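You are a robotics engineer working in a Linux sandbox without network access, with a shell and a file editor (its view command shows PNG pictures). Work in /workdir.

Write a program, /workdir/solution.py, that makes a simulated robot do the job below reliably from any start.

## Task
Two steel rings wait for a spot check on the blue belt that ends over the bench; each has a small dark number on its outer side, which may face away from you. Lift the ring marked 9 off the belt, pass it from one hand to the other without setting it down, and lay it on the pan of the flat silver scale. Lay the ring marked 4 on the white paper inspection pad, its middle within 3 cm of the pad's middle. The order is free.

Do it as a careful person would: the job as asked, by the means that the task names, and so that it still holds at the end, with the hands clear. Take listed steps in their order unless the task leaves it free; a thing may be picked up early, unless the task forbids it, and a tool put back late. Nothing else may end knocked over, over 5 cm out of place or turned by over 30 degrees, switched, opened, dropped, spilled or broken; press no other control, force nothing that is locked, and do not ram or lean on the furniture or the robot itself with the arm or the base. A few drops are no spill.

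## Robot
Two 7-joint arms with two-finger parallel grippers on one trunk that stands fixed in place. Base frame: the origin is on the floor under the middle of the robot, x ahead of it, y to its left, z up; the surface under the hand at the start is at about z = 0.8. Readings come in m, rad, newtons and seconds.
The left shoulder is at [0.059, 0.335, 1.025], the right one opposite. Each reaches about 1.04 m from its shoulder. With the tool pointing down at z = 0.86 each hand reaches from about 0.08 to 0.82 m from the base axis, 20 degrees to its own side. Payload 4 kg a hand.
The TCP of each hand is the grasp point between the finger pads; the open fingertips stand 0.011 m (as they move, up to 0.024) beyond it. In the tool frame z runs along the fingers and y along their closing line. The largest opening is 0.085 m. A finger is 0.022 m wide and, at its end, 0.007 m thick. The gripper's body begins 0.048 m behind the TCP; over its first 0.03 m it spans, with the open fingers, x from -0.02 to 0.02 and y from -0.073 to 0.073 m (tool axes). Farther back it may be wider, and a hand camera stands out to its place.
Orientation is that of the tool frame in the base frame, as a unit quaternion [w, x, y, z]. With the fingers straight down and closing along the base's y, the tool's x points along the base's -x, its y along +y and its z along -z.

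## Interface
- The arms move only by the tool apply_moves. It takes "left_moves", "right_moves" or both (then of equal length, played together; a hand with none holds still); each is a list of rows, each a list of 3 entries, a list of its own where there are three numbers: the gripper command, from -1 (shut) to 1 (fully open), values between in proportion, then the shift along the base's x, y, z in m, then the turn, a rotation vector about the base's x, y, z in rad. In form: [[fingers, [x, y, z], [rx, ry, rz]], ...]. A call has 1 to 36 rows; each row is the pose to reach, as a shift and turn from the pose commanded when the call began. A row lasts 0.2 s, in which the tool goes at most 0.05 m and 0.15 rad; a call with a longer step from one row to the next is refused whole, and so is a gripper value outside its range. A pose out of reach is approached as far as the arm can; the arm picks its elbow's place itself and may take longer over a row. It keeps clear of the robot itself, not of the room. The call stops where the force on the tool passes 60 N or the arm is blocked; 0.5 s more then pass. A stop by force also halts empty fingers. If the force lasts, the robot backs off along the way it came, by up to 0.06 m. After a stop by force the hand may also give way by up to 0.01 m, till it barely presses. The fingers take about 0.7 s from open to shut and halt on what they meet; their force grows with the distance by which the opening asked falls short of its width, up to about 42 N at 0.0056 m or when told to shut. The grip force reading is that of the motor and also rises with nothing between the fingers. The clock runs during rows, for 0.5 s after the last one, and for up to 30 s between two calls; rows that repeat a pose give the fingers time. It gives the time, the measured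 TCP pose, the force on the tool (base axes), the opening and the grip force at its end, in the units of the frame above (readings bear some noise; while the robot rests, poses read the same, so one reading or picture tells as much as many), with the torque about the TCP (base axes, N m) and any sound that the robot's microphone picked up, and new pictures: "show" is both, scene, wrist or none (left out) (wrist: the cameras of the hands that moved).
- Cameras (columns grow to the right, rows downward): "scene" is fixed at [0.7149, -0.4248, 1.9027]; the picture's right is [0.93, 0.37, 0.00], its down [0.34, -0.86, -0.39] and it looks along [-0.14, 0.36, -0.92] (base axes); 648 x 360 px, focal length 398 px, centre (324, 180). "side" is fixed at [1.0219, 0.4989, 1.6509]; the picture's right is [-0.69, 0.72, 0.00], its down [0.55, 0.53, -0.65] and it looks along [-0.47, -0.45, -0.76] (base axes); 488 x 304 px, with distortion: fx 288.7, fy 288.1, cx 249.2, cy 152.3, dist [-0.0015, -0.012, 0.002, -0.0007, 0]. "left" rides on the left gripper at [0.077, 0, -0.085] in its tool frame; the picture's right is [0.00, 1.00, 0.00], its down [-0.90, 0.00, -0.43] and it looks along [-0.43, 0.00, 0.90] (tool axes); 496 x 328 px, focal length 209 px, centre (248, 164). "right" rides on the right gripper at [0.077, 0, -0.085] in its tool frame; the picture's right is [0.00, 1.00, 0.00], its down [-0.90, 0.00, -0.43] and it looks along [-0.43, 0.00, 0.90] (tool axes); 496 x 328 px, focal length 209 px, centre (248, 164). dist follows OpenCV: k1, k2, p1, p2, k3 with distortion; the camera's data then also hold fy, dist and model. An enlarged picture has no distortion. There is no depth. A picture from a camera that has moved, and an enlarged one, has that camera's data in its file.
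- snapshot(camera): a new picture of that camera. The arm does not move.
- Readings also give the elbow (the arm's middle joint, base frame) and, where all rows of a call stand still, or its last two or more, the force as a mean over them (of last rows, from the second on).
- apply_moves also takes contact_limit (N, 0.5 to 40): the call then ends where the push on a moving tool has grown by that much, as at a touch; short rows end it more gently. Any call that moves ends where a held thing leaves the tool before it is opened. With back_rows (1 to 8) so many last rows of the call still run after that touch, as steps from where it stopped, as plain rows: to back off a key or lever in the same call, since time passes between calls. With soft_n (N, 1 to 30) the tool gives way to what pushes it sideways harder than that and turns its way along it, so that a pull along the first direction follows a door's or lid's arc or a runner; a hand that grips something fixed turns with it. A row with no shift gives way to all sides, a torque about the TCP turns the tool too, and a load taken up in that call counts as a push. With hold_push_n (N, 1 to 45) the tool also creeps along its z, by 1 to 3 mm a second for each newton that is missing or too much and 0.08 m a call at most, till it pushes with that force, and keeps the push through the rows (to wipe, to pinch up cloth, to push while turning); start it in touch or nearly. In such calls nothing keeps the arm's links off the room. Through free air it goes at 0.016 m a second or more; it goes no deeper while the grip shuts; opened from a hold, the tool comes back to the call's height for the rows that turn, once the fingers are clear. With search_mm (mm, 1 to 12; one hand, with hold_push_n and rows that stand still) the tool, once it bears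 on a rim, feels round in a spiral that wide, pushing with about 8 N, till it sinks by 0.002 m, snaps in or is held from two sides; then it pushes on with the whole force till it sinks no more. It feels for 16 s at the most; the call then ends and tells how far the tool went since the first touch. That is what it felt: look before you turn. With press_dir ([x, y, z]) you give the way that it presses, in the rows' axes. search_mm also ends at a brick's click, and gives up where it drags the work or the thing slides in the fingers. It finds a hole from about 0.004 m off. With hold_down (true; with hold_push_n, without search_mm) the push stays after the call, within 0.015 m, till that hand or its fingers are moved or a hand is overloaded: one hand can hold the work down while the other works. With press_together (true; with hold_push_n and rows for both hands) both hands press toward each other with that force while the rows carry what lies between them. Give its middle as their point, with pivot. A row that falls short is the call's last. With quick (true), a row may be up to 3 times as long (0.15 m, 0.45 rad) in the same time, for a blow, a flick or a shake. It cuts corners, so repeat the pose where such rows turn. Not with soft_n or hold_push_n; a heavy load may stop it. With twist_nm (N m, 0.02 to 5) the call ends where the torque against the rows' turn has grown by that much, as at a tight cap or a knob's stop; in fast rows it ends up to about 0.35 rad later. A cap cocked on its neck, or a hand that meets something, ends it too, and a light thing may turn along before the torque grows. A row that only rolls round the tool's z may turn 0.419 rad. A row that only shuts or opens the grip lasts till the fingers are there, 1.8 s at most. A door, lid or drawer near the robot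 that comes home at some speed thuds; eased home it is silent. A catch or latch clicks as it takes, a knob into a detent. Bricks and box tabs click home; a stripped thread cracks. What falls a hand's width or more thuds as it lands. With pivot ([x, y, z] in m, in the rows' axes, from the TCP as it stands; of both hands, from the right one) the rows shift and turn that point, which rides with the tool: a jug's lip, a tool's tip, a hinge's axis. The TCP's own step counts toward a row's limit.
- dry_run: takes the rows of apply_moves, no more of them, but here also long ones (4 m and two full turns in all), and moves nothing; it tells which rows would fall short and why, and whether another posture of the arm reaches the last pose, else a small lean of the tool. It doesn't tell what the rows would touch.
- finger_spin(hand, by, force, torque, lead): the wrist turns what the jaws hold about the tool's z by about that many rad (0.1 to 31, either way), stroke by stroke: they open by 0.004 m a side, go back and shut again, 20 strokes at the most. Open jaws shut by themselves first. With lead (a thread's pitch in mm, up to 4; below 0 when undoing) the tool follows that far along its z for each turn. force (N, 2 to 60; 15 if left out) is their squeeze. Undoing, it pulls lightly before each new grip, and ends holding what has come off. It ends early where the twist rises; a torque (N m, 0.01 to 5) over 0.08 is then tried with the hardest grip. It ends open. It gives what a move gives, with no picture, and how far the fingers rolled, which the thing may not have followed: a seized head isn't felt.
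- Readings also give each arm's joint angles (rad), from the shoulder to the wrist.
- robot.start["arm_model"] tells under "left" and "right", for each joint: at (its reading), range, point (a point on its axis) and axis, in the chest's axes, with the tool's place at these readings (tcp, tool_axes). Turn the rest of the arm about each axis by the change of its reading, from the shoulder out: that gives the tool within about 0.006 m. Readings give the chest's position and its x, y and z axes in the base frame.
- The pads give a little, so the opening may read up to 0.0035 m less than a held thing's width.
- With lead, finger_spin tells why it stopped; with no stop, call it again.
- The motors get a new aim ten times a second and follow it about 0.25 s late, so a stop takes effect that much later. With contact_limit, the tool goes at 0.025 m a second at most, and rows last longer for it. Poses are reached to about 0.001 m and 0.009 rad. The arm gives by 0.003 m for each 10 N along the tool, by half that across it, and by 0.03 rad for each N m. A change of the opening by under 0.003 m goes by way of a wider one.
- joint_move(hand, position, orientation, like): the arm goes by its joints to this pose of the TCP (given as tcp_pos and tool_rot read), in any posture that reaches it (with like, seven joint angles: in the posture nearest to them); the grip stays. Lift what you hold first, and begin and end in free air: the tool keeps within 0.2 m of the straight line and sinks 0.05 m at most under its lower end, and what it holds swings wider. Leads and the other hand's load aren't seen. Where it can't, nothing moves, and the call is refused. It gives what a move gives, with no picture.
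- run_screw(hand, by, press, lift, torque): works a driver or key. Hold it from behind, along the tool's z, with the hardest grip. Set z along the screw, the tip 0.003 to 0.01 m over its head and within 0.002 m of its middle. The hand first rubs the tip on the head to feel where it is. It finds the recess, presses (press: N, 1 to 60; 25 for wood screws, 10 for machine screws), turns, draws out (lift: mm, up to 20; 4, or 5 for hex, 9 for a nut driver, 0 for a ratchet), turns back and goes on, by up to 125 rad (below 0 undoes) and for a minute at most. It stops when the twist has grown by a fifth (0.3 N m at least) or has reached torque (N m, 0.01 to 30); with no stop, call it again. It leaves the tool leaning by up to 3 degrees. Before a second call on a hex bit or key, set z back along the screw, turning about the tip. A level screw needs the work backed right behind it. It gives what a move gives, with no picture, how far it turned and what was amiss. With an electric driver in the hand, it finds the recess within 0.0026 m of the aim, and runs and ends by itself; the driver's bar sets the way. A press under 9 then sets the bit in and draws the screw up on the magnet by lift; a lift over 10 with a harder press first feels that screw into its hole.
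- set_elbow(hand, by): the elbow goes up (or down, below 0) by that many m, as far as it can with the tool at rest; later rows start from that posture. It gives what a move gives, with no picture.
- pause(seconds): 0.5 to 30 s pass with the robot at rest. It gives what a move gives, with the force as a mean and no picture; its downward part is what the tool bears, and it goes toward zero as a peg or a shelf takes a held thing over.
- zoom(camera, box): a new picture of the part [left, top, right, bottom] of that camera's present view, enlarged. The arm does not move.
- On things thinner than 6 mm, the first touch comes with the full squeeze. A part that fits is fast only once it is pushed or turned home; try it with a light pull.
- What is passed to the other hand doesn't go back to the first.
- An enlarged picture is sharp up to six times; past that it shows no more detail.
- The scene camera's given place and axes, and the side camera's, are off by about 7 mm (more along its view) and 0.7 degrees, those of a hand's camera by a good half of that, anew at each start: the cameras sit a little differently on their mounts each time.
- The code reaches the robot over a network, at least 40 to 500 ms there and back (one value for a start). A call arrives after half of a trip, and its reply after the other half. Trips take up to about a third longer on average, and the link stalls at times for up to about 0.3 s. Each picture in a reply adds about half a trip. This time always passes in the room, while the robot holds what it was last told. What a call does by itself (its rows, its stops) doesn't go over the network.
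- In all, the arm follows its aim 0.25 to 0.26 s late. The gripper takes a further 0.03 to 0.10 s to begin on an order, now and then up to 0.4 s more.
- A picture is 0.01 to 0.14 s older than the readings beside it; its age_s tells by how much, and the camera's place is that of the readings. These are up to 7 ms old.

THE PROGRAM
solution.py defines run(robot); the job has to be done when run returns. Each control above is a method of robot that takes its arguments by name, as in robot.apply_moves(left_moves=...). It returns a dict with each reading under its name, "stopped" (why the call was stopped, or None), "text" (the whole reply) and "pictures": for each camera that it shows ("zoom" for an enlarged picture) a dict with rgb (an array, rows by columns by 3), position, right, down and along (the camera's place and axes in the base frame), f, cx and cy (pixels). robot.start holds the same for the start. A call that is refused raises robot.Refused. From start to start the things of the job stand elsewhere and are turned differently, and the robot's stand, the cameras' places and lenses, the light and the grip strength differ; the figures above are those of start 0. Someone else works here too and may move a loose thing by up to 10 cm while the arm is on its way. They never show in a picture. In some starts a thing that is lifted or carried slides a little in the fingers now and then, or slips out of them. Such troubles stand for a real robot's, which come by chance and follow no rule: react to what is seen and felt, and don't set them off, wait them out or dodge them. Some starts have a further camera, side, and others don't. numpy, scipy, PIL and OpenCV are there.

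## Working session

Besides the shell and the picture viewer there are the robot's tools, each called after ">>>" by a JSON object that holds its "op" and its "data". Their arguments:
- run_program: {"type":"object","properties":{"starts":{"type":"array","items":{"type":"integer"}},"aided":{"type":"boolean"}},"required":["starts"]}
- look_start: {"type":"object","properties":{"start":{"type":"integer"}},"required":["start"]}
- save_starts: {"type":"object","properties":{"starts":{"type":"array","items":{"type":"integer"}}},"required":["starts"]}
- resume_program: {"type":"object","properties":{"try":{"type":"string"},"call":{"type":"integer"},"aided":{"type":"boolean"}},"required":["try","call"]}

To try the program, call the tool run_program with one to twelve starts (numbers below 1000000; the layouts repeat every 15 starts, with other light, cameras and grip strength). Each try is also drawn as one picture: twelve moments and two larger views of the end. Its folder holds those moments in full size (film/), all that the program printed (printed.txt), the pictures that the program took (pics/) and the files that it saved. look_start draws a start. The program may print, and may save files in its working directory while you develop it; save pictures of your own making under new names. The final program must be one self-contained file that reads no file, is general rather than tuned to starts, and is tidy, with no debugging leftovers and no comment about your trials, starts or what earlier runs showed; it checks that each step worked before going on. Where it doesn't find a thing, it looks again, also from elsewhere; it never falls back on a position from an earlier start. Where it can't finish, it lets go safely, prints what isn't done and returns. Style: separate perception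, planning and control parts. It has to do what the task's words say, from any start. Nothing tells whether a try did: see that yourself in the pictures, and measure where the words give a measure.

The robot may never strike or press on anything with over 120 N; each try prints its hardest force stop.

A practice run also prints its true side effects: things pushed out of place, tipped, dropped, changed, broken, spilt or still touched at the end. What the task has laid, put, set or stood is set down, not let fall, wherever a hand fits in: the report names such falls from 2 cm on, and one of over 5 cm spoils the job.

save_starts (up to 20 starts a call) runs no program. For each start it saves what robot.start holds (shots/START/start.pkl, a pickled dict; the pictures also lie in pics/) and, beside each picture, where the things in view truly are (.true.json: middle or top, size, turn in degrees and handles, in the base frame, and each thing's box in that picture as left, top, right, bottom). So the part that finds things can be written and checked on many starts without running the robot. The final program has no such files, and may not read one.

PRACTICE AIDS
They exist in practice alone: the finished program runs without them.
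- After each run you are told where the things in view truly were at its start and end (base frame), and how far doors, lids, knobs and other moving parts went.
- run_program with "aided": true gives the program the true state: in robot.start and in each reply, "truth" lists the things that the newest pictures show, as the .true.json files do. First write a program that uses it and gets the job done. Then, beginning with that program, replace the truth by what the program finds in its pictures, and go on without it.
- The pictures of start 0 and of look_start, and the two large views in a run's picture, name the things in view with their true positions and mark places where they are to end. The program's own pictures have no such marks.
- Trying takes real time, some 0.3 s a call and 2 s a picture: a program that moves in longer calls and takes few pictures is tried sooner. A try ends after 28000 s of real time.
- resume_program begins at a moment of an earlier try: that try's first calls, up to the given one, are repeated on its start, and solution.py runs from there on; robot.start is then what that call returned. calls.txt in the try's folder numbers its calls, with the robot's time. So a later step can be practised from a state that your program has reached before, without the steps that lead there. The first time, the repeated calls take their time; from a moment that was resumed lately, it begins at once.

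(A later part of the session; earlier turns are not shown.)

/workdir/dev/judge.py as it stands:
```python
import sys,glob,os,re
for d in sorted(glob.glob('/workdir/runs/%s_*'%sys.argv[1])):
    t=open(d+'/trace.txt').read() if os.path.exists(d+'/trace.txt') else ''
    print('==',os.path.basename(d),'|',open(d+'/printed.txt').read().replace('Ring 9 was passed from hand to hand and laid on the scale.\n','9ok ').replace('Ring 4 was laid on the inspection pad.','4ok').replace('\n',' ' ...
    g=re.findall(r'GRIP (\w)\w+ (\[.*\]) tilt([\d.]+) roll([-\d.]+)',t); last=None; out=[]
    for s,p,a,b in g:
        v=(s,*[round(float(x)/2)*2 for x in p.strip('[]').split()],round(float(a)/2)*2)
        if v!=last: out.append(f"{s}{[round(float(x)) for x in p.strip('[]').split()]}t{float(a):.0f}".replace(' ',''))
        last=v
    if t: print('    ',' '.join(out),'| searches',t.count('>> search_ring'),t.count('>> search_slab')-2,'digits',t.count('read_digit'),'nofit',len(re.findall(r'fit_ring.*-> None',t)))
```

>>> {"op": "run_program", "data": {"starts": [20,21,22,23,24,25,27,28,30,33,34]}}

```text
start 20: the program ran to its end; ended at 201 s after 109 calls; force stops 0; side effects: none; picture: runs/011_start20/film.png
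truly, at the start (base frame, m): steel ring middle [0.927, 0.31, 0.893], turned -47.0 degrees; bench scale pan top [0.408, -0.32, 0.818], turned -90.0 degrees; steel ring middle [0.813, 0.263, 0.893], turned -92.0 degrees; inspection pad middle [0.379, -0.035, 0.804], turned -178.0 degrees; height gauge lever middle [0.648, -0.193, 0.938], turned to -0.0 degrees (shut 0.0, open 60.0); bench scale middle [0.39, -0.32, 0.809], turned -90.0 degrees; gauge platen middle [0.65, -0.15, 0.838], slid to -0.0 (shut 0.0, open 0.055); height gauge middle [0.67, -0.15, 0.905], turned -90.0 degrees; bench scale tare button middle [0.304, -0.375, 0.819], slid to -0.0 (shut 0.0, open 0.002); rubber stamp middle [0.67, -0.295, 0.839], turned -90.0 degrees; height gauge zero button middle [0.735, -0.105, 0.839], slid to -0.0 (shut 0.0, open 0.004); gauge start button middle [0.775, -0.295, 0.864], slid to -0.0 (shut 0.0, open 0.004)
truly, at the end (base frame, m): steel ring middle [0.409, -0.32, 0.831], turned -109.0 degrees; bench scale pan top [0.408, -0.32, 0.818], turned -90.0 degrees; steel ring middle [0.376, -0.035, 0.822], turned -175.0 degrees; inspection pad middle [0.379, -0.035, 0.804], turned -178.0 degrees; bench scale middle [0.39, -0.32, 0.809], turned -90.0 degrees; bench scale tare button middle [0.304, -0.375, 0.819], slid to -0.0 (shut 0.0, open 0.002); height gauge lever middle [0.648, -0.193, 0.938], turned to -0.0 degrees (shut 0.0, open 60.0); rubber stamp middle [0.67, -0.295, 0.839], turned -90.0 degrees; nail brush middle [0.7, -0.41, 0.817], turned -88.0 degrees; air valve middle [0.592, -0.65, 0.86], turned to 0.0 degrees (shut 0.0, open 90.0); gauge platen middle [0.65, -0.15, 0.838], slid to -0.0 (shut 0.0, open 0.055); height gauge middle [0.67, -0.15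, 0.905], turned -90.0 degrees; sponge middle [0.675, -0.535, 0.816]; mastering button middle [0.775, -0.35, 0.864], slid to -0.0 (shut 0.0, open 0.004)
truly, parts that move: height gauge lever turns from 0 (shut) to 60 (open) degrees: -0 at the start, -0 to -0 on the way, -0 at the end; gauge platen slides from 0 (shut) to 55 (open) mm: -0 at the start, -0 to -0 on the way, -0 at the end; bench scale tare button slides from 0 (shut) to 2 (open) mm: -0 at the start, -0 to -0 on the way, -0 at the end; height gauge zero button slides from 0 (shut) to 4 (open) mm: -0 at the start, -0 to -0 on the way, -0 at the end; gauge start button slides from 0 (shut) to 4 (open) mm: -0 at the start, -0 to -0 on the way, -0 at the end; air valve turns from 0 (shut) to 90 (open) degrees: 0 at the start, 0 to 0 on the way, 0 at the end; ramp roller turns from 0 (shut) to 360 (open) degrees: 0 at the start, 0 to 0 on the way, 0 at the end; ramp roller turns from 0 (shut) to 360 (open) degrees: 0 at the start, 0 to 0 on the way, 0 at the end
Ring 9: the ring slipped out of the left hand.
Ring 9 was passed from hand to hand and laid on the scale.
Ring 4 was laid on the inspection pad.

start 21: the program ran to its end; ended at 162 s after 93 calls; force stops 0; side effects: none; picture: runs/011_start21/film.png
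truly, at the start (base frame, m): steel ring middle [0.939, 0.355, 0.893], turned -171.0 degrees; bench scale pan top [0.458, -0.27, 0.818], turned -90.0 degrees; steel ring middle [0.721, 0.336, 0.893], turned -70.0 degrees; inspection pad middle [0.508, 0.033, 0.804], turned -18.0 degrees; height gauge lever middle [0.698, -0.143, 0.938], turned to -0.0 degrees (shut 0.0, open 60.0); bench scale middle [0.44, -0.27, 0.809], turned -90.0 degrees; gauge platen middle [0.7, -0.1, 0.838], slid to -0.0 (shut 0.0, open 0.055); height gauge middle [0.72, -0.1, 0.905], turned -90.0 degrees; bench scale tare button middle [0.354, -0.325, 0.819], slid to -0.0 (shut 0.0, open 0.002); rubber stamp middle [0.72, -0.245, 0.839], turned -90.0 degrees; height gauge zero button middle [0.785, -0.055, 0.839], slid to -0.0 (shut 0.0, open 0.004)
truly, at the end (base frame, m): steel ring middle [0.459, -0.27, 0.831], turned 128.0 degrees; bench scale pan top [0.458, -0.27, 0.818], turned -90.0 degrees; steel ring middle [0.505, 0.034, 0.822], turned -150.0 degrees; inspection pad middle [0.508, 0.033, 0.804], turned -18.0 degrees; bench scale tare button middle [0.354, -0.325, 0.819], slid to -0.0 (shut 0.0, open 0.002); bench scale middle [0.44, -0.27, 0.809], turned -90.0 degrees; height gauge lever middle [0.698, -0.143, 0.938], turned to -0.0 degrees (shut 0.0, open 60.0); air valve middle [0.642, -0.6, 0.86], turned to 0.0 degrees (shut 0.0, open 90.0)
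truly, parts that move: height gauge lever turns from 0 (shut) to 60 (open) degrees: -0 at the start, -0 to -0 on the way, -0 at the end; gauge platen slides from 0 (shut) to 55 (open) mm: -0 at the start, -0 to -0 on the way, -0 at the end; bench scale tare button slides from 0 (shut) to 2 (open) mm: -0 at the start, -0 to -0 on the way, -0 at the end; height gauge zero button slides from 0 (shut) to 4 (open) mm: -0 at the start, -0 to -0 on the way, -0 at the end; ramp roller turns from 0 (shut) to 360 (open) degrees: 0 at the start, 0 to 0 on the way, 0 at the end; ramp roller turns from 0 (shut) to 360 (open) degrees: 0 at the start, 0 to 0 on the way, 0 at the end; ramp roller turns from 0 (shut) to 360 (open) degrees: 0 at the start, 0 to 0 on the way, 0 at the end; ramp roller turns from 0 (shut) to 360 (open) degrees: 0 at the start, 0 to 0 on the way, 0 at the end
Ring 9 was passed from hand to hand and laid on the scale.
Ring 4 was laid on the inspection pad.

start 22: the program ran to its end; ended at 157 s after 94 calls; force stops 0; side effects: none; picture: runs/011_start22/film.png
truly, at the start (base frame, m): steel ring middle [0.89, 0.327, 0.893], turned -27.0 degrees; bench scale pan top [0.408, -0.27, 0.818], turned -90.0 degrees; steel ring middle [0.614, 0.358, 0.893], turned 1.0 degrees; inspection pad middle [0.468, 0.114, 0.804], turned -147.0 degrees; height gauge lever middle [0.648, -0.143, 0.938], turned to -0.0 degrees (shut 0.0, open 60.0); gauge platen middle [0.65, -0.1, 0.838], slid to -0.0 (shut 0.0, open 0.055); height gauge middle [0.67, -0.1, 0.905], turned -90.0 degrees; bench scale middle [0.39, -0.27, 0.809], turned -90.0 degrees; rubber stamp middle [0.67, -0.245, 0.839], turned -90.0 degrees; bench scale tare button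 middle [0.304, -0.325, 0.819], slid to -0.0 (shut 0.0, open 0.002); gauge start button middle [0.775, -0.245, 0.864], slid to -0.0 (shut 0.0, open 0.004)
truly, at the end (base frame, m): steel ring middle [0.408, -0.268, 0.831], turned -87.0 degrees; bench scale pan top [0.408, -0.27, 0.818], turned -90.0 degrees; steel ring middle [0.466, 0.115, 0.822], turned -79.0 degrees; inspection pad middle [0.468, 0.114, 0.804], turned -147.0 degrees; bench scale tare button middle [0.304, -0.325, 0.819], slid to -0.0 (shut 0.0, open 0.002); bench scale middle [0.39, -0.27, 0.809], turned -90.0 degrees; height gauge lever middle [0.648, -0.143, 0.938], turned to -0.0 degrees (shut 0.0, open 60.0); air valve middle [0.592, -0.6, 0.86], turned to 0.0 degrees (shut 0.0, open 90.0); rubber stamp middle [0.67, -0.245, 0.839], turned -90.0 degrees; nail brush middle [0.7, -0.36, 0.817], turned -88.0 degrees; sponge middle [0.675, -0.485, 0.816]
truly, parts that move: height gauge lever turns from 0 (shut) to 60 (open) degrees: -0 at the start, -0 to -0 on the way, -0 at the end; gauge platen slides from 0 (shut) to 55 (open) mm: -0 at the start, -0 to -0 on the way, -0 at the end; bench scale tare button slides from 0 (shut) to 2 (open) mm: -0 at the start, -0 to -0 on the way, -0 at the end; gauge start button slides from 0 (shut) to 4 (open) mm: -0 at the start, -0 to -0 on the way, -0 at the end; air valve turns from 0 (shut) to 90 (open) degrees: 0 at the start, 0 to 0 on the way, 0 at the end; belt speed dial turns from 0 (shut) to 120 (open) degrees: 60 at the start, 60 to 60 on the way, 60 at the end; reset button slides from 0 (shut) to 4 (open) mm: -0 at the start, -0 to -0 on the way, -0 at the end; height gauge zero button slides from 0 (shut) to 4 (open) mm: -0 at the start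, -0 to -0 on the way, -0 at the end
Ring 9 was passed from hand to hand and laid on the scale.
Ring 4 was laid on the inspection pad.

start 23: the program ran to its end; ended at 192 s after 118 calls; force stops 0; side effects: steel ring was let fall 5 cm into its place; picture: runs/011_start23/film.png
truly, at the start (base frame, m): steel ring middle [0.872, 0.298, 0.893], turned 113.0 degrees; bench scale pan top [0.458, -0.32, 0.818], turned -90.0 degrees; steel ring middle [0.721, 0.265, 0.893], turned 2.0 degrees; inspection pad middle [0.426, 0.101, 0.804], turned 85.0 degrees; bench scale middle [0.44, -0.32, 0.809], turned -90.0 degrees; height gauge lever middle [0.698, -0.193, 0.938], turned to -0.0 degrees (shut 0.0, open 60.0); bench scale tare button middle [0.354, -0.375, 0.819], slid to -0.0 (shut 0.0, open 0.002)
truly, at the end (base frame, m): steel ring middle [0.462, -0.324, 0.831], turned 56.0 degrees; bench scale pan top [0.458, -0.32, 0.818], turned -90.0 degrees; steel ring middle [0.605, 0.278, 0.893], turned -33.0 degrees; inspection pad middle [0.426, 0.101, 0.804], turned 85.0 degrees; bench scale tare button middle [0.354, -0.375, 0.819], slid to -0.0 (shut 0.0, open 0.002); bench scale middle [0.44, -0.32, 0.809], turned -90.0 degrees; height gauge lever middle [0.698, -0.193, 0.938], turned to -0.0 degrees (shut 0.0, open 60.0); rubber stamp middle [0.72, -0.295, 0.839], turned -90.0 degrees
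truly, parts that move: height gauge lever turns from 0 (shut) to 60 (open) degrees: -0 at the start, -0 to -0 on the way, -0 at the end; bench scale tare button slides from 0 (shut) to 2 (open) mm: -0 at the start, -0 to -0 on the way, -0 at the end; height gauge zero button slides from 0 (shut) to 4 (open) mm: -0 at the start, -0 to -0 on the way, -0 at the end; ramp roller turns from 0 (shut) to 360 (open) degrees: 0 at the start, 0 to 0 on the way, 0 at the end; ramp roller turns from 0 (shut) to 360 (open) degrees: 0 at the start, 0 to 0 on the way, 0 at the end; ramp roller turns from 0 (shut) to 360 (open) degrees: 0 at the start, 0 to 0 on the way, 0 at the end; ramp roller turns from 0 (shut) to 360 (open) degrees: 0 at the start, 0 to 0 on the way, 0 at the end; ramp roller turns from 0 (shut) to 360 (open) degrees: 0 at the start, 0 to 0 on the way, 0 at the end
Ring 4: the ring slipped out of the left hand.
Ring 4: the fingers met something on their way around ring 4.
Ring 4: the left arm has no way to [0.6  0.28 0.94].
Ring 4: there is no room to take ring 4.
Ring 4: there is no room to take ring 4.
Ring 4: the left arm has no way to [0.6  0.28 0.94].
Ring 4: the left arm has no way to [0.6  0.28 0.94].
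Ring 4: there is no room to take ring 4.
Ring 4: the left arm has no way to [0.6  0.28 0.94].
Ring 4: there is no room to take ring 4.
Ring 9: the ring slipped out of the left hand.
Ring 9 was passed from hand to hand and laid on the scale.
Not done: ring 4 was not laid on the inspection pad.

start 24: the program ran to its end; ended at 37 s after 15 calls; force stops 0; side effects: none; picture: runs/011_start24/film.png
truly, at the start (base frame, m): steel ring middle [1.018, 0.356, 0.893], turned -127.0 degrees; bench scale pan top [0.408, -0.27, 0.818], turned -90.0 degrees; steel ring middle [0.846, 0.338, 0.893], turned -99.0 degrees; inspection pad middle [0.366, -0.018, 0.804], turned 34.0 degrees; height gauge lever middle [0.648, -0.143, 0.938], turned to -0.0 degrees (shut 0.0, open 60.0); bench scale middle [0.39, -0.27, 0.809], turned -90.0 degrees; bench scale tare button middle [0.304, -0.325, 0.819], slid to -0.0 (shut 0.0, open 0.002); gauge platen middle [0.65, -0.1, 0.838], slid to -0.0 (shut 0.0, open 0.055); height gauge middle [0.67, -0.1, 0.905], turned -90.0 degrees
truly, at the end (base frame, m): steel ring middle [1.018, 0.356, 0.893], turned -127.0 degrees; bench scale pan top [0.408, -0.27, 0.818], turned -90.0 degrees; steel ring middle [0.846, 0.338, 0.893], turned -99.0 degrees; inspection pad middle [0.366, -0.018, 0.804], turned 34.0 degrees; bench scale tare button middle [0.304, -0.325, 0.819], slid to -0.0 (shut 0.0, open 0.002); bench scale middle [0.39, -0.27, 0.809], turned -90.0 degrees; height gauge lever middle [0.648, -0.143, 0.938], turned to -0.0 degrees (shut 0.0, open 60.0); air valve middle [0.592, -0.6, 0.86], turned to 0.0 degrees (shut 0.0, open 90.0); rubber stamp middle [0.67, -0.245, 0.839], turned -90.0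 degrees; nail brush middle [0.7, -0.36, 0.817], turned -88.0 degrees; sponge middle [0.675, -0.485, 0.816]; belt speed dial middle [0.775, -0.415, 0.87], turned to 60.0 degrees (shut 0.0, open 120.0); reset button middle [0.775, -0.355, 0.864], slid to -0.0 (shut 0.0, open 0.004)
truly, parts that move: height gauge lever turns from 0 (shut) to 60 (open) degrees: -0 at the start, -0 to -0 on the way, -0 at the end; bench scale tare button slides from 0 (shut) to 2 (open) mm: -0 at the start, -0 to -0 on the way, -0 at the end; gauge platen slides from 0 (shut) to 55 (open) mm: -0 at the start, -0 to -0 on the way, -0 at the end; air valve turns from 0 (shut) to 90 (open) degrees: 0 at the start, 0 to 0 on the way, 0 at the end; belt speed dial turns from 0 (shut) to 120 (open) degrees: 60 at the start, 60 to 60 on the way, 60 at the end; reset button slides from 0 (shut) to 4 (open) mm: -0 at the start, -0 to -0 on the way, -0 at the end; height gauge zero button slides from 0 (shut) to 4 (open) mm: -0 at the start, -0 to -0 on the way, -0 at the end
Stopped: the belt was not found.
Not done: ring 9 was not passed from hand to hand and laid on the scale.
Not done: ring 4 was not laid on the inspection pad.

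start 25: the program ran to its end; ended at 149 s after 94 calls; force stops 0; side effects: none; picture: runs/011_start25/film.png
truly, at the start (base frame, m): steel ring middle [0.815, 0.298, 0.893], turned 152.0 degrees; bench scale pan top [0.408, -0.32, 0.818], turned -90.0 degrees; steel ring middle [0.655, 0.291, 0.893], turned -43.0 degrees; inspection pad middle [0.506, 0.045, 0.804], turned 25.0 degrees; height gauge lever middle [0.648, -0.193, 0.938], turned to -0.0 degrees (shut 0.0, open 60.0); gauge platen middle [0.65, -0.15, 0.838], slid to -0.0 (shut 0.0, open 0.055); height gauge middle [0.67, -0.15, 0.905], turned -90.0 degrees; bench scale middle [0.39, -0.32, 0.809], turned -90.0 degrees; bench scale tare button middle [0.304, -0.375, 0.819], slid to -0.0 (shut 0.0, open 0.002); rubber stamp middle [0.67, -0.295, 0.839], turned -90.0 degrees; height gauge zero button middle [0.735, -0.105, 0.839], slid to -0.0 (shut 0.0, open 0.004); gauge start button middle [0.775, -0.295, 0.864], slid to -0.0 (shut 0.0, open 0.004)
truly, at the end (base frame, m): steel ring middle [0.408, -0.323, 0.831], turned 92.0 degrees; bench scale pan top [0.408, -0.32, 0.818], turned -90.0 degrees; steel ring middle [0.507, 0.044, 0.822], turned -102.0 degrees; inspection pad middle [0.506, 0.045, 0.804], turned 25.0 degrees; bench scale middle [0.39, -0.32, 0.809], turned -90.0 degrees; bench scale tare button middle [0.304, -0.375, 0.819], slid to -0.0 (shut 0.0, open 0.002); height gauge lever middle [0.648, -0.193, 0.938], turned to -0.0 degrees (shut 0.0, open 60.0); rubber stamp middle [0.67, -0.295, 0.839], turned -90.0 degrees; nail brush middle [0.7, -0.41, 0.817], turned -88.0 degrees; air valve middle [0.592, -0.65, 0.86], turned to 0.0 degrees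 (shut 0.0, open 90.0); gauge platen middle [0.65, -0.15, 0.838], slid to -0.0 (shut 0.0, open 0.055); height gauge middle [0.67, -0.15, 0.905], turned -90.0 degrees; sponge middle [0.675, -0.535, 0.816]
truly, parts that move: height gauge lever turns from 0 (shut) to 60 (open) degrees: -0 at the start, -0 to -0 on the way, -0 at the end; gauge platen slides from 0 (shut) to 55 (open) mm: -0 at the start, -0 to -0 on the way, -0 at the end; bench scale tare button slides from 0 (shut) to 2 (open) mm: -0 at the start, -0 to -0 on the way, -0 at the end; height gauge zero button slides from 0 (shut) to 4 (open) mm: -0 at the start, -0 to -0 on the way, -0 at the end; gauge start button slides from 0 (shut) to 4 (open) mm: -0 at the start, -0 to -0 on the way, -0 at the end; air valve turns from 0 (shut) to 90 (open) degrees: 0 at the start, 0 to 0 on the way, 0 at the end; mastering button slides from 0 (shut) to 4 (open) mm: -0 at the start, -0 to -0 on the way, -0 at the end; ramp roller turns from 0 (shut) to 360 (open) degrees: 0 at the start, 0 to 0 on the way, 0 at the end
Ring 9 was passed from hand to hand and laid on the scale.
Ring 4 was laid on the inspection pad.

start 27: the program ran to its end; ended at 226 s after 135 calls; force stops 0; side effects: none; picture: runs/011_start27/film.png
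truly, at the start (base frame, m): steel ring middle [0.985, 0.273, 0.893], turned -158.0 degrees; bench scale pan top [0.408, -0.32, 0.818], turned -90.0 degrees; steel ring middle [0.702, 0.315, 0.893], turned -105.0 degrees; inspection pad middle [0.5, -0.087, 0.804], turned 106.0 degrees; height gauge lever middle [0.648, -0.193, 0.938], turned to -0.0 degrees (shut 0.0, open 60.0); bench scale middle [0.39, -0.32, 0.809], turned -90.0 degrees; gauge platen middle [0.65, -0.15, 0.838], slid to -0.0 (shut 0.0, open 0.055); height gauge middle [0.67, -0.15, 0.905], turned -90.0 degrees; bench scale tare button middle [0.304, -0.375, 0.819], slid to -0.0 (shut 0.0, open 0.002)
truly, at the end (base frame, m): steel ring middle [0.408, -0.324, 0.831], turned 148.0 degrees; bench scale pan top [0.408, -0.32, 0.818], turned -90.0 degrees; steel ring middle [0.501, -0.087, 0.822], turned 175.0 degrees; inspection pad middle [0.5, -0.087, 0.804], turned 106.0 degrees; bench scale middle [0.39, -0.32, 0.809], turned -90.0 degrees; bench scale tare button middle [0.304, -0.375, 0.819], slid to -0.0 (shut 0.0, open 0.002); height gauge lever middle [0.648, -0.193, 0.938], turned to -0.0 degrees (shut 0.0, open 60.0); rubber stamp middle [0.67, -0.295, 0.839], turned -90.0 degrees; nail brush middle [0.7, -0.41, 0.817], turned -88.0 degrees; air valve middle [0.592, -0.65, 0.86], turned to 0.0 degrees (shut 0.0, open 90.0); gauge platen middle [0.65, -0.15, 0.838], slid to -0.0 (shut 0.0, open 0.055); height gauge middle [0.67, -0.15, 0.905], turned -90.0 degrees; sponge middle [0.675, -0.535, 0.816]
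truly, parts that move: height gauge lever turns from 0 (shut) to 60 (open) degrees: -0 at the start, -0 to -0 on the way, -0 at the end; gauge platen slides from 0 (shut) to 55 (open) mm: -0 at the start, -0 to -0 on the way, -0 at the end; bench scale tare button slides from 0 (shut) to 2 (open) mm: -0 at the start, -0 to -0 on the way, -0 at the end; air valve turns from 0 (shut) to 90 (open) degrees: 0 at the start, 0 to 0 on the way, 0 at the end; mastering button slides from 0 (shut) to 4 (open) mm: -0 at the start, -0 to -0 on the way, -0 at the end; ramp roller turns from 0 (shut) to 360 (open) degrees: 0 at the start, 0 to 0 on the way, 0 at the end; ramp roller turns from 0 (shut) to 360 (open) degrees: 0 at the start, 0 to 0 on the way, 0 at the end; ramp roller turns from 0 (shut) to 360 (open) degrees: 0 at the start, 0 to 0 on the way, 0 at the end
Ring 4: the ring slipped out of the left hand.
Ring 9: the ring did not come down on its place.
Ring 9: the ring did not come down on its place.
Ring 9: the ring slipped out of the right hand.
Ring 9 was passed from hand to hand and laid on the scale.
Ring 4 was laid on the inspection pad.

start 28: the program ran to its end; ended at 161 s after 90 calls; force stops 0; side effects: none; picture: runs/011_start28/film.png
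truly, at the start (base frame, m): steel ring middle [0.951, 0.326, 0.893], turned -77.0 degrees; bench scale pan top [0.408, -0.27, 0.818], turned -90.0 degrees; steel ring middle [0.763, 0.334, 0.893], turned -162.0 degrees; inspection pad middle [0.452, 0.226, 0.804], turned -107.0 degrees; height gauge lever middle [0.648, -0.143, 0.938], turned to -0.0 degrees (shut 0.0, open 60.0); gauge platen middle [0.65, -0.1, 0.838], slid to -0.0 (shut 0.0, open 0.055); height gauge middle [0.67, -0.1, 0.905], turned -90.0 degrees; bench scale middle [0.39, -0.27, 0.809], turned -90.0 degrees; height gauge zero button middle [0.735, -0.055, 0.839], slid to -0.0 (shut 0.0, open 0.004); rubber stamp middle [0.67, -0.245, 0.839], turned -90.0 degrees; bench scale tare button middle [0.304, -0.325, 0.819], slid to -0.0 (shut 0.0, open 0.002); gauge start button middle [0.775, -0.245, 0.864], slid to -0.0 (shut 0.0, open 0.004); tool drawer middle [0.403, -0.28, 0.687], slid to 0.0 (shut 0.0, open 0.36); mastering button middle [0.775, -0.3, 0.864], slid to -0.0 (shut 0.0, open 0.004); nail brush middle [0.7, -0.36, 0.817], turned -88.0 degrees
truly, at the end (base frame, m): steel ring middle [0.411, -0.273, 0.831], turned -138.0 degrees; bench scale pan top [0.408, -0.27, 0.818], turned -90.0 degrees; steel ring middle [0.45, 0.224, 0.822], turned -175.0 degrees; inspection pad middle [0.452, 0.226, 0.804], turned -107.0 degrees; bench scale tare button middle [0.304, -0.325, 0.819], slid to -0.0 (shut 0.0, open 0.002); bench scale middle [0.39, -0.27, 0.809], turned -90.0 degrees; height gauge lever middle [0.648, -0.143, 0.938], turned to -0.0 degrees (shut 0.0, open 60.0); air valve middle [0.592, -0.6, 0.86], turned to 0.0 degrees (shut 0.0, open 90.0); rubber stamp middle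 [0.67, -0.245, 0.839], turned -90.0 degrees; nail brush middle [0.7, -0.36, 0.817], turned -88.0 degrees; sponge middle [0.675, -0.485, 0.816]; belt speed dial middle [0.775, -0.415, 0.87], turned to 60.0 degrees (shut 0.0, open 120.0)
truly, parts that move: height gauge lever turns from 0 (shut) to 60 (open) degrees: -0 at the start, -0 to -0 on the way, -0 at the end; gauge platen slides from 0 (shut) to 55 (open) mm: -0 at the start, -0 to -0 on the way, -0 at the end; height gauge zero button slides from 0 (shut) to 4 (open) mm: -0 at the start, -0 to -0 on the way, -0 at the end; bench scale tare button slides from 0 (shut) to 2 (open) mm: -0 at the start, -0 to -0 on the way, -0 at the end; gauge start button slides from 0 (shut) to 4 (open) mm: -0 at the start, -0 to -0 on the way, -0 at the end; tool drawer slides from 0 (shut) to 360 (open) mm: 0 at the start, 0 to 0 on the way, 0 at the end; mastering button slides from 0 (shut) to 4 (open) mm: -0 at the start, -0 to -0 on the way, -0 at the end; air valve turns from 0 (shut) to 90 (open) degrees: 0 at the start, 0 to 0 on the way, 0 at the end
Ring 9 was passed from hand to hand and laid on the scale.
Ring 4 was laid on the inspection pad.

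start 30: the program ran to its end; ended at 152 s after 96 calls; force stops 0; side effects: none; picture: runs/011_start30/film.png
truly, at the start (base frame, m): steel ring middle [0.928, 0.261, 0.893], turned -81.0 degrees; bench scale pan top [0.458, -0.37, 0.818], turned -90.0 degrees; steel ring middle [0.781, 0.258, 0.893], turned 109.0 degrees; inspection pad middle [0.37, -0.036, 0.804], turned -40.0 degrees; bench scale middle [0.44, -0.37, 0.809], turned -90.0 degrees; height gauge lever middle [0.698, -0.243, 0.938], turned to -0.0 degrees (shut 0.0, open 60.0); bench scale tare button middle [0.354, -0.425, 0.819], slid to -0.0 (shut 0.0, open 0.002)
truly, at the end (base frame, m): steel ring middle [0.458, -0.368, 0.831], turned -141.0 degrees; bench scale pan top [0.458, -0.37, 0.818], turned -90.0 degrees; steel ring middle [0.372, -0.037, 0.822], turned 29.0 degrees; inspection pad middle [0.37, -0.036, 0.804], turned -40.0 degrees; bench scale middle [0.44, -0.37, 0.809], turned -90.0 degrees; bench scale tare button middle [0.354, -0.425, 0.819], slid to -0.0 (shut 0.0, open 0.002); height gauge lever middle [0.698, -0.243, 0.938], turned to -0.0 degrees (shut 0.0, open 60.0); rubber stamp middle [0.72, -0.345, 0.839], turned -90.0 degrees; gauge platen middle [0.7, -0.2, 0.838], slid to -0.0 (shut 0.0, open 0.055)
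truly, parts that move: height gauge lever turns from 0 (shut) to 60 (open) degrees: -0 at the start, -0 to -0 on the way, -0 at the end; bench scale tare button slides from 0 (shut) to 2 (open) mm: -0 at the start, -0 to -0 on the way, -0 at the end; gauge platen slides from 0 (shut) to 55 (open) mm: -0 at the start, -0 to -0 on the way, -0 at the end; ramp roller turns from 0 (shut) to 360 (open) degrees: 0 at the start, 0 to 0 on the way, 0 at the end; ramp roller turns from 0 (shut) to 360 (open) degrees: 0 at the start, 0 to 0 on the way, 0 at the end; ramp roller turns from 0 (shut) to 360 (open) degrees: 0 at the start, 0 to 0 on the way, 0 at the end; ramp roller turns from 0 (shut) to 360 (open) degrees: 0 at the start, 0 to 0 on the way, 0 at the end; ramp roller turns from 0 (shut) to 360 (open) degrees: 0 at the start, 0 to 0 on the way, 0 at the end
Ring 9 was passed from hand to hand and laid on the scale.
Ring 4 was laid on the inspection pad.

start 33: the program ran to its end; ended at 163 s after 94 calls; force stops 0; side effects: none; picture: runs/011_start33/film.png
truly, at the start (base frame, m): steel ring middle [0.834, 0.277, 0.893], turned 87.0 degrees; bench scale pan top [0.408, -0.32, 0.818], turned -90.0 degrees; steel ring middle [0.608, 0.289, 0.893], turned -14.0 degrees; inspection pad middle [0.493, 0.014, 0.804], turned -74.0 degrees; height gauge lever middle [0.648, -0.193, 0.938], turned to -0.0 degrees (shut 0.0, open 60.0); bench scale middle [0.39, -0.32, 0.809], turned -90.0 degrees
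truly, at the end (base frame, m): steel ring middle [0.409, -0.319, 0.831], turned 28.0 degrees; bench scale pan top [0.408, -0.32, 0.818], turned -90.0 degrees; steel ring middle [0.491, 0.013, 0.822], turned -94.0 degrees; inspection pad middle [0.493, 0.014, 0.804], turned -74.0 degrees; bench scale middle [0.39, -0.32, 0.809], turned -90.0 degrees; bench scale tare button middle [0.304, -0.375, 0.819], slid to -0.0 (shut 0.0, open 0.002); height gauge lever middle [0.648, -0.193, 0.938], turned to -0.0 degrees (shut 0.0, open 60.0); rubber stamp middle [0.67, -0.295, 0.839], turned -90.0 degrees; nail brush middle [0.7, -0.41, 0.817], turned -88.0 degrees; air valve middle [0.592, -0.65, 0.86], turned to 0.0 degrees (shut 0.0, open 90.0); gauge platen middle [0.65, -0.15, 0.838], slid to -0.0 (shut 0.0, open 0.055); height gauge middle [0.67, -0.15, 0.905], turned -90.0 degrees; sponge middle [0.675, -0.535, 0.816]; mastering button middle [0.775, -0.35, 0.864], slid to -0.0 (shut 0.0, open 0.004); reset button middle [0.775, -0.405, 0.864], slid to -0.0 (shut 0.0, open 0.004)
truly, parts that move: height gauge lever turns from 0 (shut) to 60 (open) degrees: -0 at the start, -0 to -0 on the way, -0 at the end; bench scale tare button slides from 0 (shut) to 2 (open) mm: -0 at the start, -0 to -0 on the way, -0 at the end; air valve turns from 0 (shut) to 90 (open) degrees: 0 at the start, 0 to 0 on the way, 0 at the end; gauge platen slides from 0 (shut) to 55 (open) mm: -0 at the start, -0 to -0 on the way, -0 at the end; mastering button slides from 0 (shut) to 4 (open) mm: -0 at the start, -0 to -0 on the way, -0 at the end; height gauge zero button slides from 0 (shut) to 4 (open) mm: -0 at the start, -0 to -0 on the way, -0 at the end; tool drawer slides from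 0 (shut) to 360 (open) mm: 0 at the start, 0 to 0 on the way, 0 at the end; gauge start button slides from 0 (shut) to 4 (open) mm: -0 at the start, -0 to -0 on the way, -0 at the end
Ring 9 was passed from hand to hand and laid on the scale.
Ring 4 was laid on the inspection pad.

start 34: the program ran to its end; ended at 144 s after 89 calls; force stops 0; side effects: none; picture: runs/011_start34/film.png
truly, at the start (base frame, m): steel ring middle [0.959, 0.276, 0.893], turned 24.0 degrees; bench scale pan top [0.408, -0.32, 0.818], turned -90.0 degrees; steel ring middle [0.574, 0.306, 0.893], turned -135.0 degrees; inspection pad middle [0.454, 0.034, 0.804], turned 167.0 degrees; height gauge lever middle [0.648, -0.193, 0.938], turned to -0.0 degrees (shut 0.0, open 60.0); bench scale middle [0.39, -0.32, 0.809], turned -90.0 degrees; gauge platen middle [0.65, -0.15, 0.838], slid to -0.0 (shut 0.0, open 0.055); height gauge middle [0.67, -0.15, 0.905], turned -90.0 degrees
truly, at the end (base frame, m): steel ring middle [0.408, -0.321, 0.831], turned -35.0 degrees; bench scale pan top [0.408, -0.32, 0.818], turned -90.0 degrees; steel ring middle [0.454, 0.035, 0.822], turned 155.0 degrees; inspection pad middle [0.454, 0.034, 0.804], turned 167.0 degrees; bench scale middle [0.39, -0.32, 0.809], turned -90.0 degrees; bench scale tare button middle [0.304, -0.375, 0.819], slid to -0.0 (shut 0.0, open 0.002); height gauge lever middle [0.648, -0.193, 0.938], turned to -0.0 degrees (shut 0.0, open 60.0); rubber stamp middle [0.67, -0.295, 0.839], turned -90.0 degrees; nail brush middle [0.7, -0.41, 0.817], turned -88.0 degrees; air valve middle [0.592, -0.65, 0.86], turned to 0.0 degrees (shut 0.0, open 90.0); gauge platen middle [0.65,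 -0.15, 0.838], slid to -0.0 (shut 0.0, open 0.055); height gauge middle [0.67, -0.15, 0.905], turned -90.0 degrees; sponge middle [0.675, -0.535, 0.816]; mastering button middle [0.775, -0.35, 0.864], slid to -0.0 (shut 0.0, open 0.004); reset button middle [0.775, -0.405, 0.864], slid to -0.0 (shut 0.0, open 0.004)
truly, parts that move: height gauge lever turns from 0 (shut) to 60 (open) degrees: -0 at the start, -0 to -0 on the way, -0 at the end; gauge platen slides from 0 (shut) to 55 (open) mm: -0 at the start, -0 to -0 on the way, -0 at the end; bench scale tare button slides from 0 (shut) to 2 (open) mm: -0 at the start, -0 to -0 on the way, -0 at the end; air valve turns from 0 (shut) to 90 (open) degrees: 0 at the start, 0 to 0 on the way, 0 at the end; mastering button slides from 0 (shut) to 4 (open) mm: -0 at the start, -0 to -0 on the way, -0 at the end; height gauge zero button slides from 0 (shut) to 4 (open) mm: -0 at the start, -0 to -0 on the way, -0 at the end; tool drawer slides from 0 (shut) to 360 (open) mm: 0 at the start, 0 to 0 on the way, 0 at the end; ramp roller turns from 0 (shut) to 360 (open) degrees: 0 at the start, 0 to 0 on the way, 0 at the end
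Ring 9 was passed from hand to hand and laid on the scale.
Ring 4 was laid on the inspection pad.
```

```bash
cd /workdir; python3 dev/judge.py 011 | cut -c1-330; cut -c1-170 runs/011_start24/trace.txt | tail -18; ls runs/011_start24/pics; grep -n -A42 ">> lay  left" runs/011_start23/trace.txt | cut -c1-200 | head -48
```

```text
== 011_start20 | Ring 9: the ring slipped out of the left hand. 9ok 4ok 
     l[-1,0,18]t24 l[-2,0,18]t25 l[-3,0,10]t53 r[-6,-34,18]t28 | searches 1 0 digits 6 nofit 2
== 011_start21 | 9ok 4ok 
     l[-4,0,9]t24 l[-3,0,9]t24 l[-4,0,14]t52 r[-5,-32,18]t28 | searches 0 0 digits 7 nofit 2
== 011_start22 | 9ok 4ok 
     l[-4,0,10]t24 l[-4,0,10]t23 l[-4,0,9]t53 r[-6,-33,18]t27 r[-6,-33,18]t25 | searches 0 0 digits 6 nofit 0
== 011_start23 | Ring 4: the ring slipped out of the left hand. Ring 4: the fingers met something on their way around ring 4. Ring 4: the left arm has no way to [0.6  0.28 0.94]. Ring 4: there is no room to take ring 4. Ring 4: there is no room to take ring 4. Ring 4: the left arm has no way to [0.6  0.28 0.94]. Ring 4: the left
     l[-5,0,9]t53 l[-5,0,9]t53 l[-5,0,9]t52 r[-6,-33,17]t28 | searches 2 0 digits 6 nofit 2
== 011_start24 | Stopped: the belt was not found. Not done: ring 9 was not passed from hand to hand and laid on the scale. Not done: ring 4 was not laid on the inspection pad. 
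      | searches 0 -2 digits 0 nofit 0
== 011_start25 | 9ok 4ok 
     l[-3,0,10]t25 l[-5,0,9]t53 l[-5,0,9]t53 l[-5,0,9]t53 r[-7,-33,20]t29 | searches 1 0 digits 6 nofit 1
== 011_start27 | Ring 4: the ring slipped out of the left hand. Ring 9: the ring did not come down on its place. Ring 9: the ring did not come down on its place. Ring 9: the ring slipped out of the right hand. 9ok 4ok 
     l[-4,0,9]t25 l[-4,0,15]t24 l[-3,-1,8]t53 r[-5,-33,19]t28 r[-2,0,8]t25 r[-3,0,8]t25 | searches 2 0 digits 6 nofit 9
== 011_start28 | 9ok 4ok 
     l[-1,0,11]t25 l[-1,0,17]t25 l[-4,0,14]t53 r[-6,-33,21]t21 r[-6,-33,21]t21 | searches 0 0 digits 6 nofit 0
== 011_start30 | 9ok 4ok 
     l[-4,0,9]t25 l[-4,0,8]t53 r[-6,-33,19]t28 | searches 1 0 digits 6 nofit 3
== 011_start33 | 9ok 4ok 
     l[-2,0,9]t25 l[-4,0,8]t53 l[-4,0,8]t53 l[-4,0,8]t53 r[-7,-33,19]t28 | searches 0 0 digits 7 nofit 0
== 011_start34 | 9ok 4ok 
     l[-3,0,6]t24 l[-4,0,10]t53 r[-5,-32,17]t27 r[-6,-32,16]t28 | searches 0 0 digits 6 nofit 0
  R t5.1 call  [ 0.42 -0.37  1.14] h70 t28 err [-0.3  0.3  0.6] q [-1.   0.1 -0.6  1.5 -0.4  1.5  1.7] el1.44 w0.0851 F [ 0.2  0.4 -0.4]  
    camera_offset  P[ 0.42  -0.37   1.139]lean152.1h70 -> [[-0. -0. -0.],0.732] (0.4s)
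  L t15.7 call  [0.64 0.3  1.24] h0 t36 err [ 0.   0.  -0.1] q [ 0.1  0.2  0.   1.2  0.   1.1 -0.1] el1.44 w0.0853 F [-0.1  0.1 -0.3]  
    camera_offset  P[0.64 0.3  1.24]lean144.3h-0 -> [[-0. -0. -0.],0.683] (0.3s)
>> survey_belt 
    find_belt  -> P[0.529 0.334 0.88 ]lean0.0h-1 (0.0s)
    find_belt  -> P[0.535 0.341 0.88 ]lean0.0h0 (0.0s)
  L t18.8 rows5  [0.639 0.333 1.24 ] h0 t36 err [-0.1 -0.2 -0.3] q [ 0.   0.2  0.   1.2 -0.   1.1  0. ] el1.44 w0.0853 F [ 0.5  0.1 -0.2]  
    find_belt  -> P[0.523 0.341 0.88 ]lean0.0h0 (0.0s)
  L t21.1 rows4  [0.645 0.34  1.24 ] h0 t36 err [-0.7 -0.1  0.4] q [-0.   0.2  0.   1.2 -0.   1.1  0. ] el1.43 w0.0853 F [-1.1  0.9 -0.3]  
    find_belt  -> P[0.523 0.343 0.88 ]lean0.0h-0 (0.0s)
  L t23.7 rows5  [0.64 0.3  1.24] h0 t36 err [-0.2 -0.4 -0.6] q [ 0.1  0.2  0.   1.2  0.   1.1 -0.1] el1.44 w0.0853 F [0.6 0.2 0.3]  
    find_belt  -> P[0.523 0.341 0.88 ]lean0.0h0 (0.0s)
  L t27.4 rows11  [0.64 0.5  1.24] h0 t36 err [-0.2 -0.6 -0.1] q [-0.4  0.3  0.1  1.1 -0.3  1.2  0.5] el1.42 w0.0853 F [-0.6 -0.4  0. ]  
    find_belt  -> P[0.523 0.341 0.88 ]lean0.0h0 (0.0s)
  L t32.9 rows19  [0.64 0.1  1.24] h0 t36 err [-0.1 -0.   0.4] q [ 0.5  0.4 -0.   1.   0.3  1.3 -0.5] el1.42 w0.0853 F [ 1.2 -0.1  0.7]  
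    find_belt  -> P[0.568 0.341 0.88 ]lean0.0h0 (0.0s)
  L t36.7 rows11  [0.64 0.3  1.24] h0 t36 err [-0.6  0.   0.3] q [ 0.1  0.2  0.   1.2  0.   1.1 -0.1] el1.44 w0.0853 F [-0.1  0.2 -0.5]  
000_left.json
000_left.png
000_right.json
000_right.png
000_scene.json
000_scene.png
000_side.json
000_side.png
003_zoom.json
003_zoom.png
006_zoom.json
006_zoom.png
008_left.json
008_left.png
011_left.json
011_left.png
013_left.json
013_left.png
016_left.json
016_left.png
019_left.json
019_left.png
45:>> lay  left inspection pad
46-    laying_heading  left P[0.42  0.104 0.822]lean0.0h0 -> -80 (0.1s)
47-  L t43.5 rows16  [0.501 0.293 0.937] h-59 t25 err [-31.3   5.5  -1.3] q [-0.7  0.5 -0.7  1.8 -0.1  0.7  1.2] el1.40 w0.0 F [ 0.3 -0.4  0.9] stopped in row 14 (left hand): the held thing left the t
48->> back_off 
49-  L t45.5 rows3  [0.532 0.288 0.938] h-59 t25 err [-0.9  1.2  0. ] q [-0.7  0.5 -0.7  1.8 -0.1  0.7  1.2] el1.40 w0.0849 F [-1.  -0.4 -0.3]  
50-  L t47.3 rows5  [0.53  0.291 0.988] h-59 t25 err [ 0.2  1.1 -0.8] q [-0.7  0.4 -0.7  1.7 -0.1  0.9  1.2] el1.41 w0.0849 F [0.3 0.2 0.1]  
51->> pick  left ring4@P[0.532 0.287 0.931]lean0.6h-0
52-  L t48.5 rows3  [0.53  0.291 0.988] h-59 t25 err [ 0.3  1.1 -0.7] q [-0.7  0.4 -0.7  1.7 -0.1  0.9  1.2] el1.41 w0.0849 F [-0.2 -0.2 -0.8]  
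53->> search_ring  left ring4@P[0.532 0.287 0.931]lean0.6h-0
54-  L t51.1 rows9  [0.519 0.367 0.966] h-80 t45 err [-0.1  0.2  1.2] q [-1.1  0.8 -0.9  1.6 -0.2  1.1  1.8] el1.32 w0.0849 F [-0.3 -0.1  0.4]  
55-  L t52.8 call0.04042650944771076  [0.519 0.367 0.966] h-80 t45 err [-0.3  0.6  1.1] q [-0.8  0.7 -0.5  1.6 -0.5  1.2  2.1] el1.36 w0.0849 F [-0.5  0.4 -1. ]  
56-    fit_ring  P[0.604 0.278 0.893]lean0.0h0 0.015 -> P[0.604 0.277 0.893]lean0.3h0 (0.1s)
57-    choose_grip  left ring4@P[0.604 0.277 0.893]lean0.3h0 -> [-30.000,P[-0.004  0.     0.015]lean127.0h0] (0.3s)
58-  L t57.8 rows12  [0.601 0.279 0.941] h-30 t53 err [-0.2  1.  -0.6] q [-0.6  0.5 -0.6  2.2 -2.1  0.4  2.8] el1.39 w0.0849 F [-0.4 -0.5  0.6]  
59-    fit_ring  P[0.604 0.277 0.893]lean0.3h0 0.020 -> P[0.605 0.277 0.892]lean0.4h0 (0.1s)
60-  L t59.1 rows2  [0.601 0.279 0.94 ] h-30 t53 err [ 0.3  0.1 -0.8] q [-0.6  0.5 -0.5  2.2 -2.1  0.4  2.8] el1.39 w0.0849 F [-0.4 -0.4 -0.3]  
61-  L t60.2 rows2  [0.602 0.28  0.939] h-30 t53 err [ 0.8  0.7 -0.5] q [-0.6  0.5 -0.5  2.2 -2.1  0.4  2.8] el1.39 w0.0849 F [ 0.2 -0.7  0.5]  
62-  L t61.2 rows2  [0.602 0.28  0.939] h-30 t53 err [ 0.9  0.2 -0.1] q [-0.6  0.5 -0.5  2.2 -2.1  0.4  2.8] el1.39 w0.0849 F [-0.1  0.   0.5]  
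63-  L t63.5 rows2 feel [0.602 0.28  0.907] h-30 t53 err [ 0.  -2.4 -1.5] q [-0.5  0.6 -0.3  2.2 -2.2  0.5  2.9] el1.38 w0.0852 F [-0.8 -0.2 -0.9] stopped in row 2 (left hand): the force on the tool c
64->> back_off 
65-  L t64.7 rows3  [0.602 0.282 0.909] h-30 t53 err [-0.1  0.1 -0.3] q [-0.5  0.6 -0.3  2.2 -2.2  0.5  2.9] el1.38 w0.0852 F [-0.3  0.2  0.1]  
66-  L t66.4 rows5  [0.595 0.287 0.955] h-30 t53 err [-0.7  0.5  1.1] q [-0.6  0.5 -0.4  2.2 -2.   0.5  2.6] el1.40 w0.0849 F [-1.  -0.6  0.3]  
67->> pick  left ring4@P[0.605 0.277 0.892]lean0.4h0
68-  L t67.7 rows3  [0.595 0.287 0.955] h-30 t53 err [-0.6  0.7  1.4] q [-0.6  0.5 -0.4  2.2 -2.   0.5  2.6] el1.40 w0.0849 F [-0.7 -0.6  0.1]  
69-  L t70.5 rows11  [0.595 0.287 1.13 ] h-30 t53 err [-1.  -0.6  0. ] q [-0.6  0.1 -0.4  1.9 -1.   0.6  1.4] el1.44 w0.0849 F [-0.2  0.3 -0.1]  
70-  L t75.7 call  [0.64 0.3  1.24] h0 t36 err [-0.1 -0.1  0. ] q [ 0.1  0.2  0.   1.2  0.   1.1 -0.1] el1.43 w0.0849 F [-0.8 -0.2  0.3]  
71-    choose_grip  left ring4@P[0.605 0.277 0.892]lean0.4h0 -> [-30.000,P[-0.004  0.     0.015]lean127.0h0] (0.3s)
72-  L t77.0 call  [0.64 0.3  1.24] h0 t36 err [ 0.1  0.4 -0.2] q [ 0.1  0.2  0.   1.2  0.   1.1 -0.1] el1.43 w0.0849 F [-0.5  0.4 -0.1]  
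73->> back_off 
74->> pick  left ring4@P[0.605 0.277 0.892]lean0.4h0
75-  L t78.2 rows3  [0.64 0.3  1.24] h0 t36 err [0.1 0.4 0. ] q [ 0.1  0.2  0.   1.2  0.   1.1 -0.1] el1.43 w0.0849 F [-0.7  0.4 -0.5]  
76->> back_off 
77->> pick  left ring4@P[0.605 0.277 0.892]lean0.4h0
78-  L t79.7 rows3  [0.64 0.3  1.24] h0 t36 err [0.1 0.4 0. ] q [ 0.1  0.2  0.   1.2  0.   1.1 -0.1] el1.43 w0.0849 F [-0.4  0.1  0.4]  
79->> back_off 
80->> pick  left ring4@P[0.605 0.277 0.892]lean0.4h0
81-  L t81.0 rows3  [0.64 0.3  1.24] h0 t36 err [ 0.1  0.4 -0.1] q [ 0.1  0.2  0.   1.2  0.   1.1 -0.1] el1.43 w0.0849 F [ 0.8  0.  -0.2]  
82-    choose_grip  left ring4@P[0.605 0.277 0.892]lean0.4h0 -> [-30.000,P[-0.004  0.     0.015]lean127.0h0] (0.4s)
83-  L t82.3 call  [0.64 0.3  1.24] h0 t36 err [ 0.1  0.4 -0.1] q [ 0.1  0.2  0.   1.2  0.   1.1 -0.1] el1.43 w0.0849 F [-1.   0.1  1.2]  
84->> back_off 
85->> pick  left ring4@P[0.605 0.277 0.892]lean0.4h0
86-  L t83.6 rows3  [0.64 0.3  1.24] h0 t36 err [ 0.1  0.4 -0.1] q [ 0.1  0.2  0.   1.2  0.   1.1 -0.1] el1.43 w0.0849 F [0.  0.  0.1]  
87-    choose_grip  left ring4@P[0.605 0.277 0.892]lean0.4h0 -> [-30.000,P[-0.004  0.     0.015]lean127.0h0] (0.3s)
```

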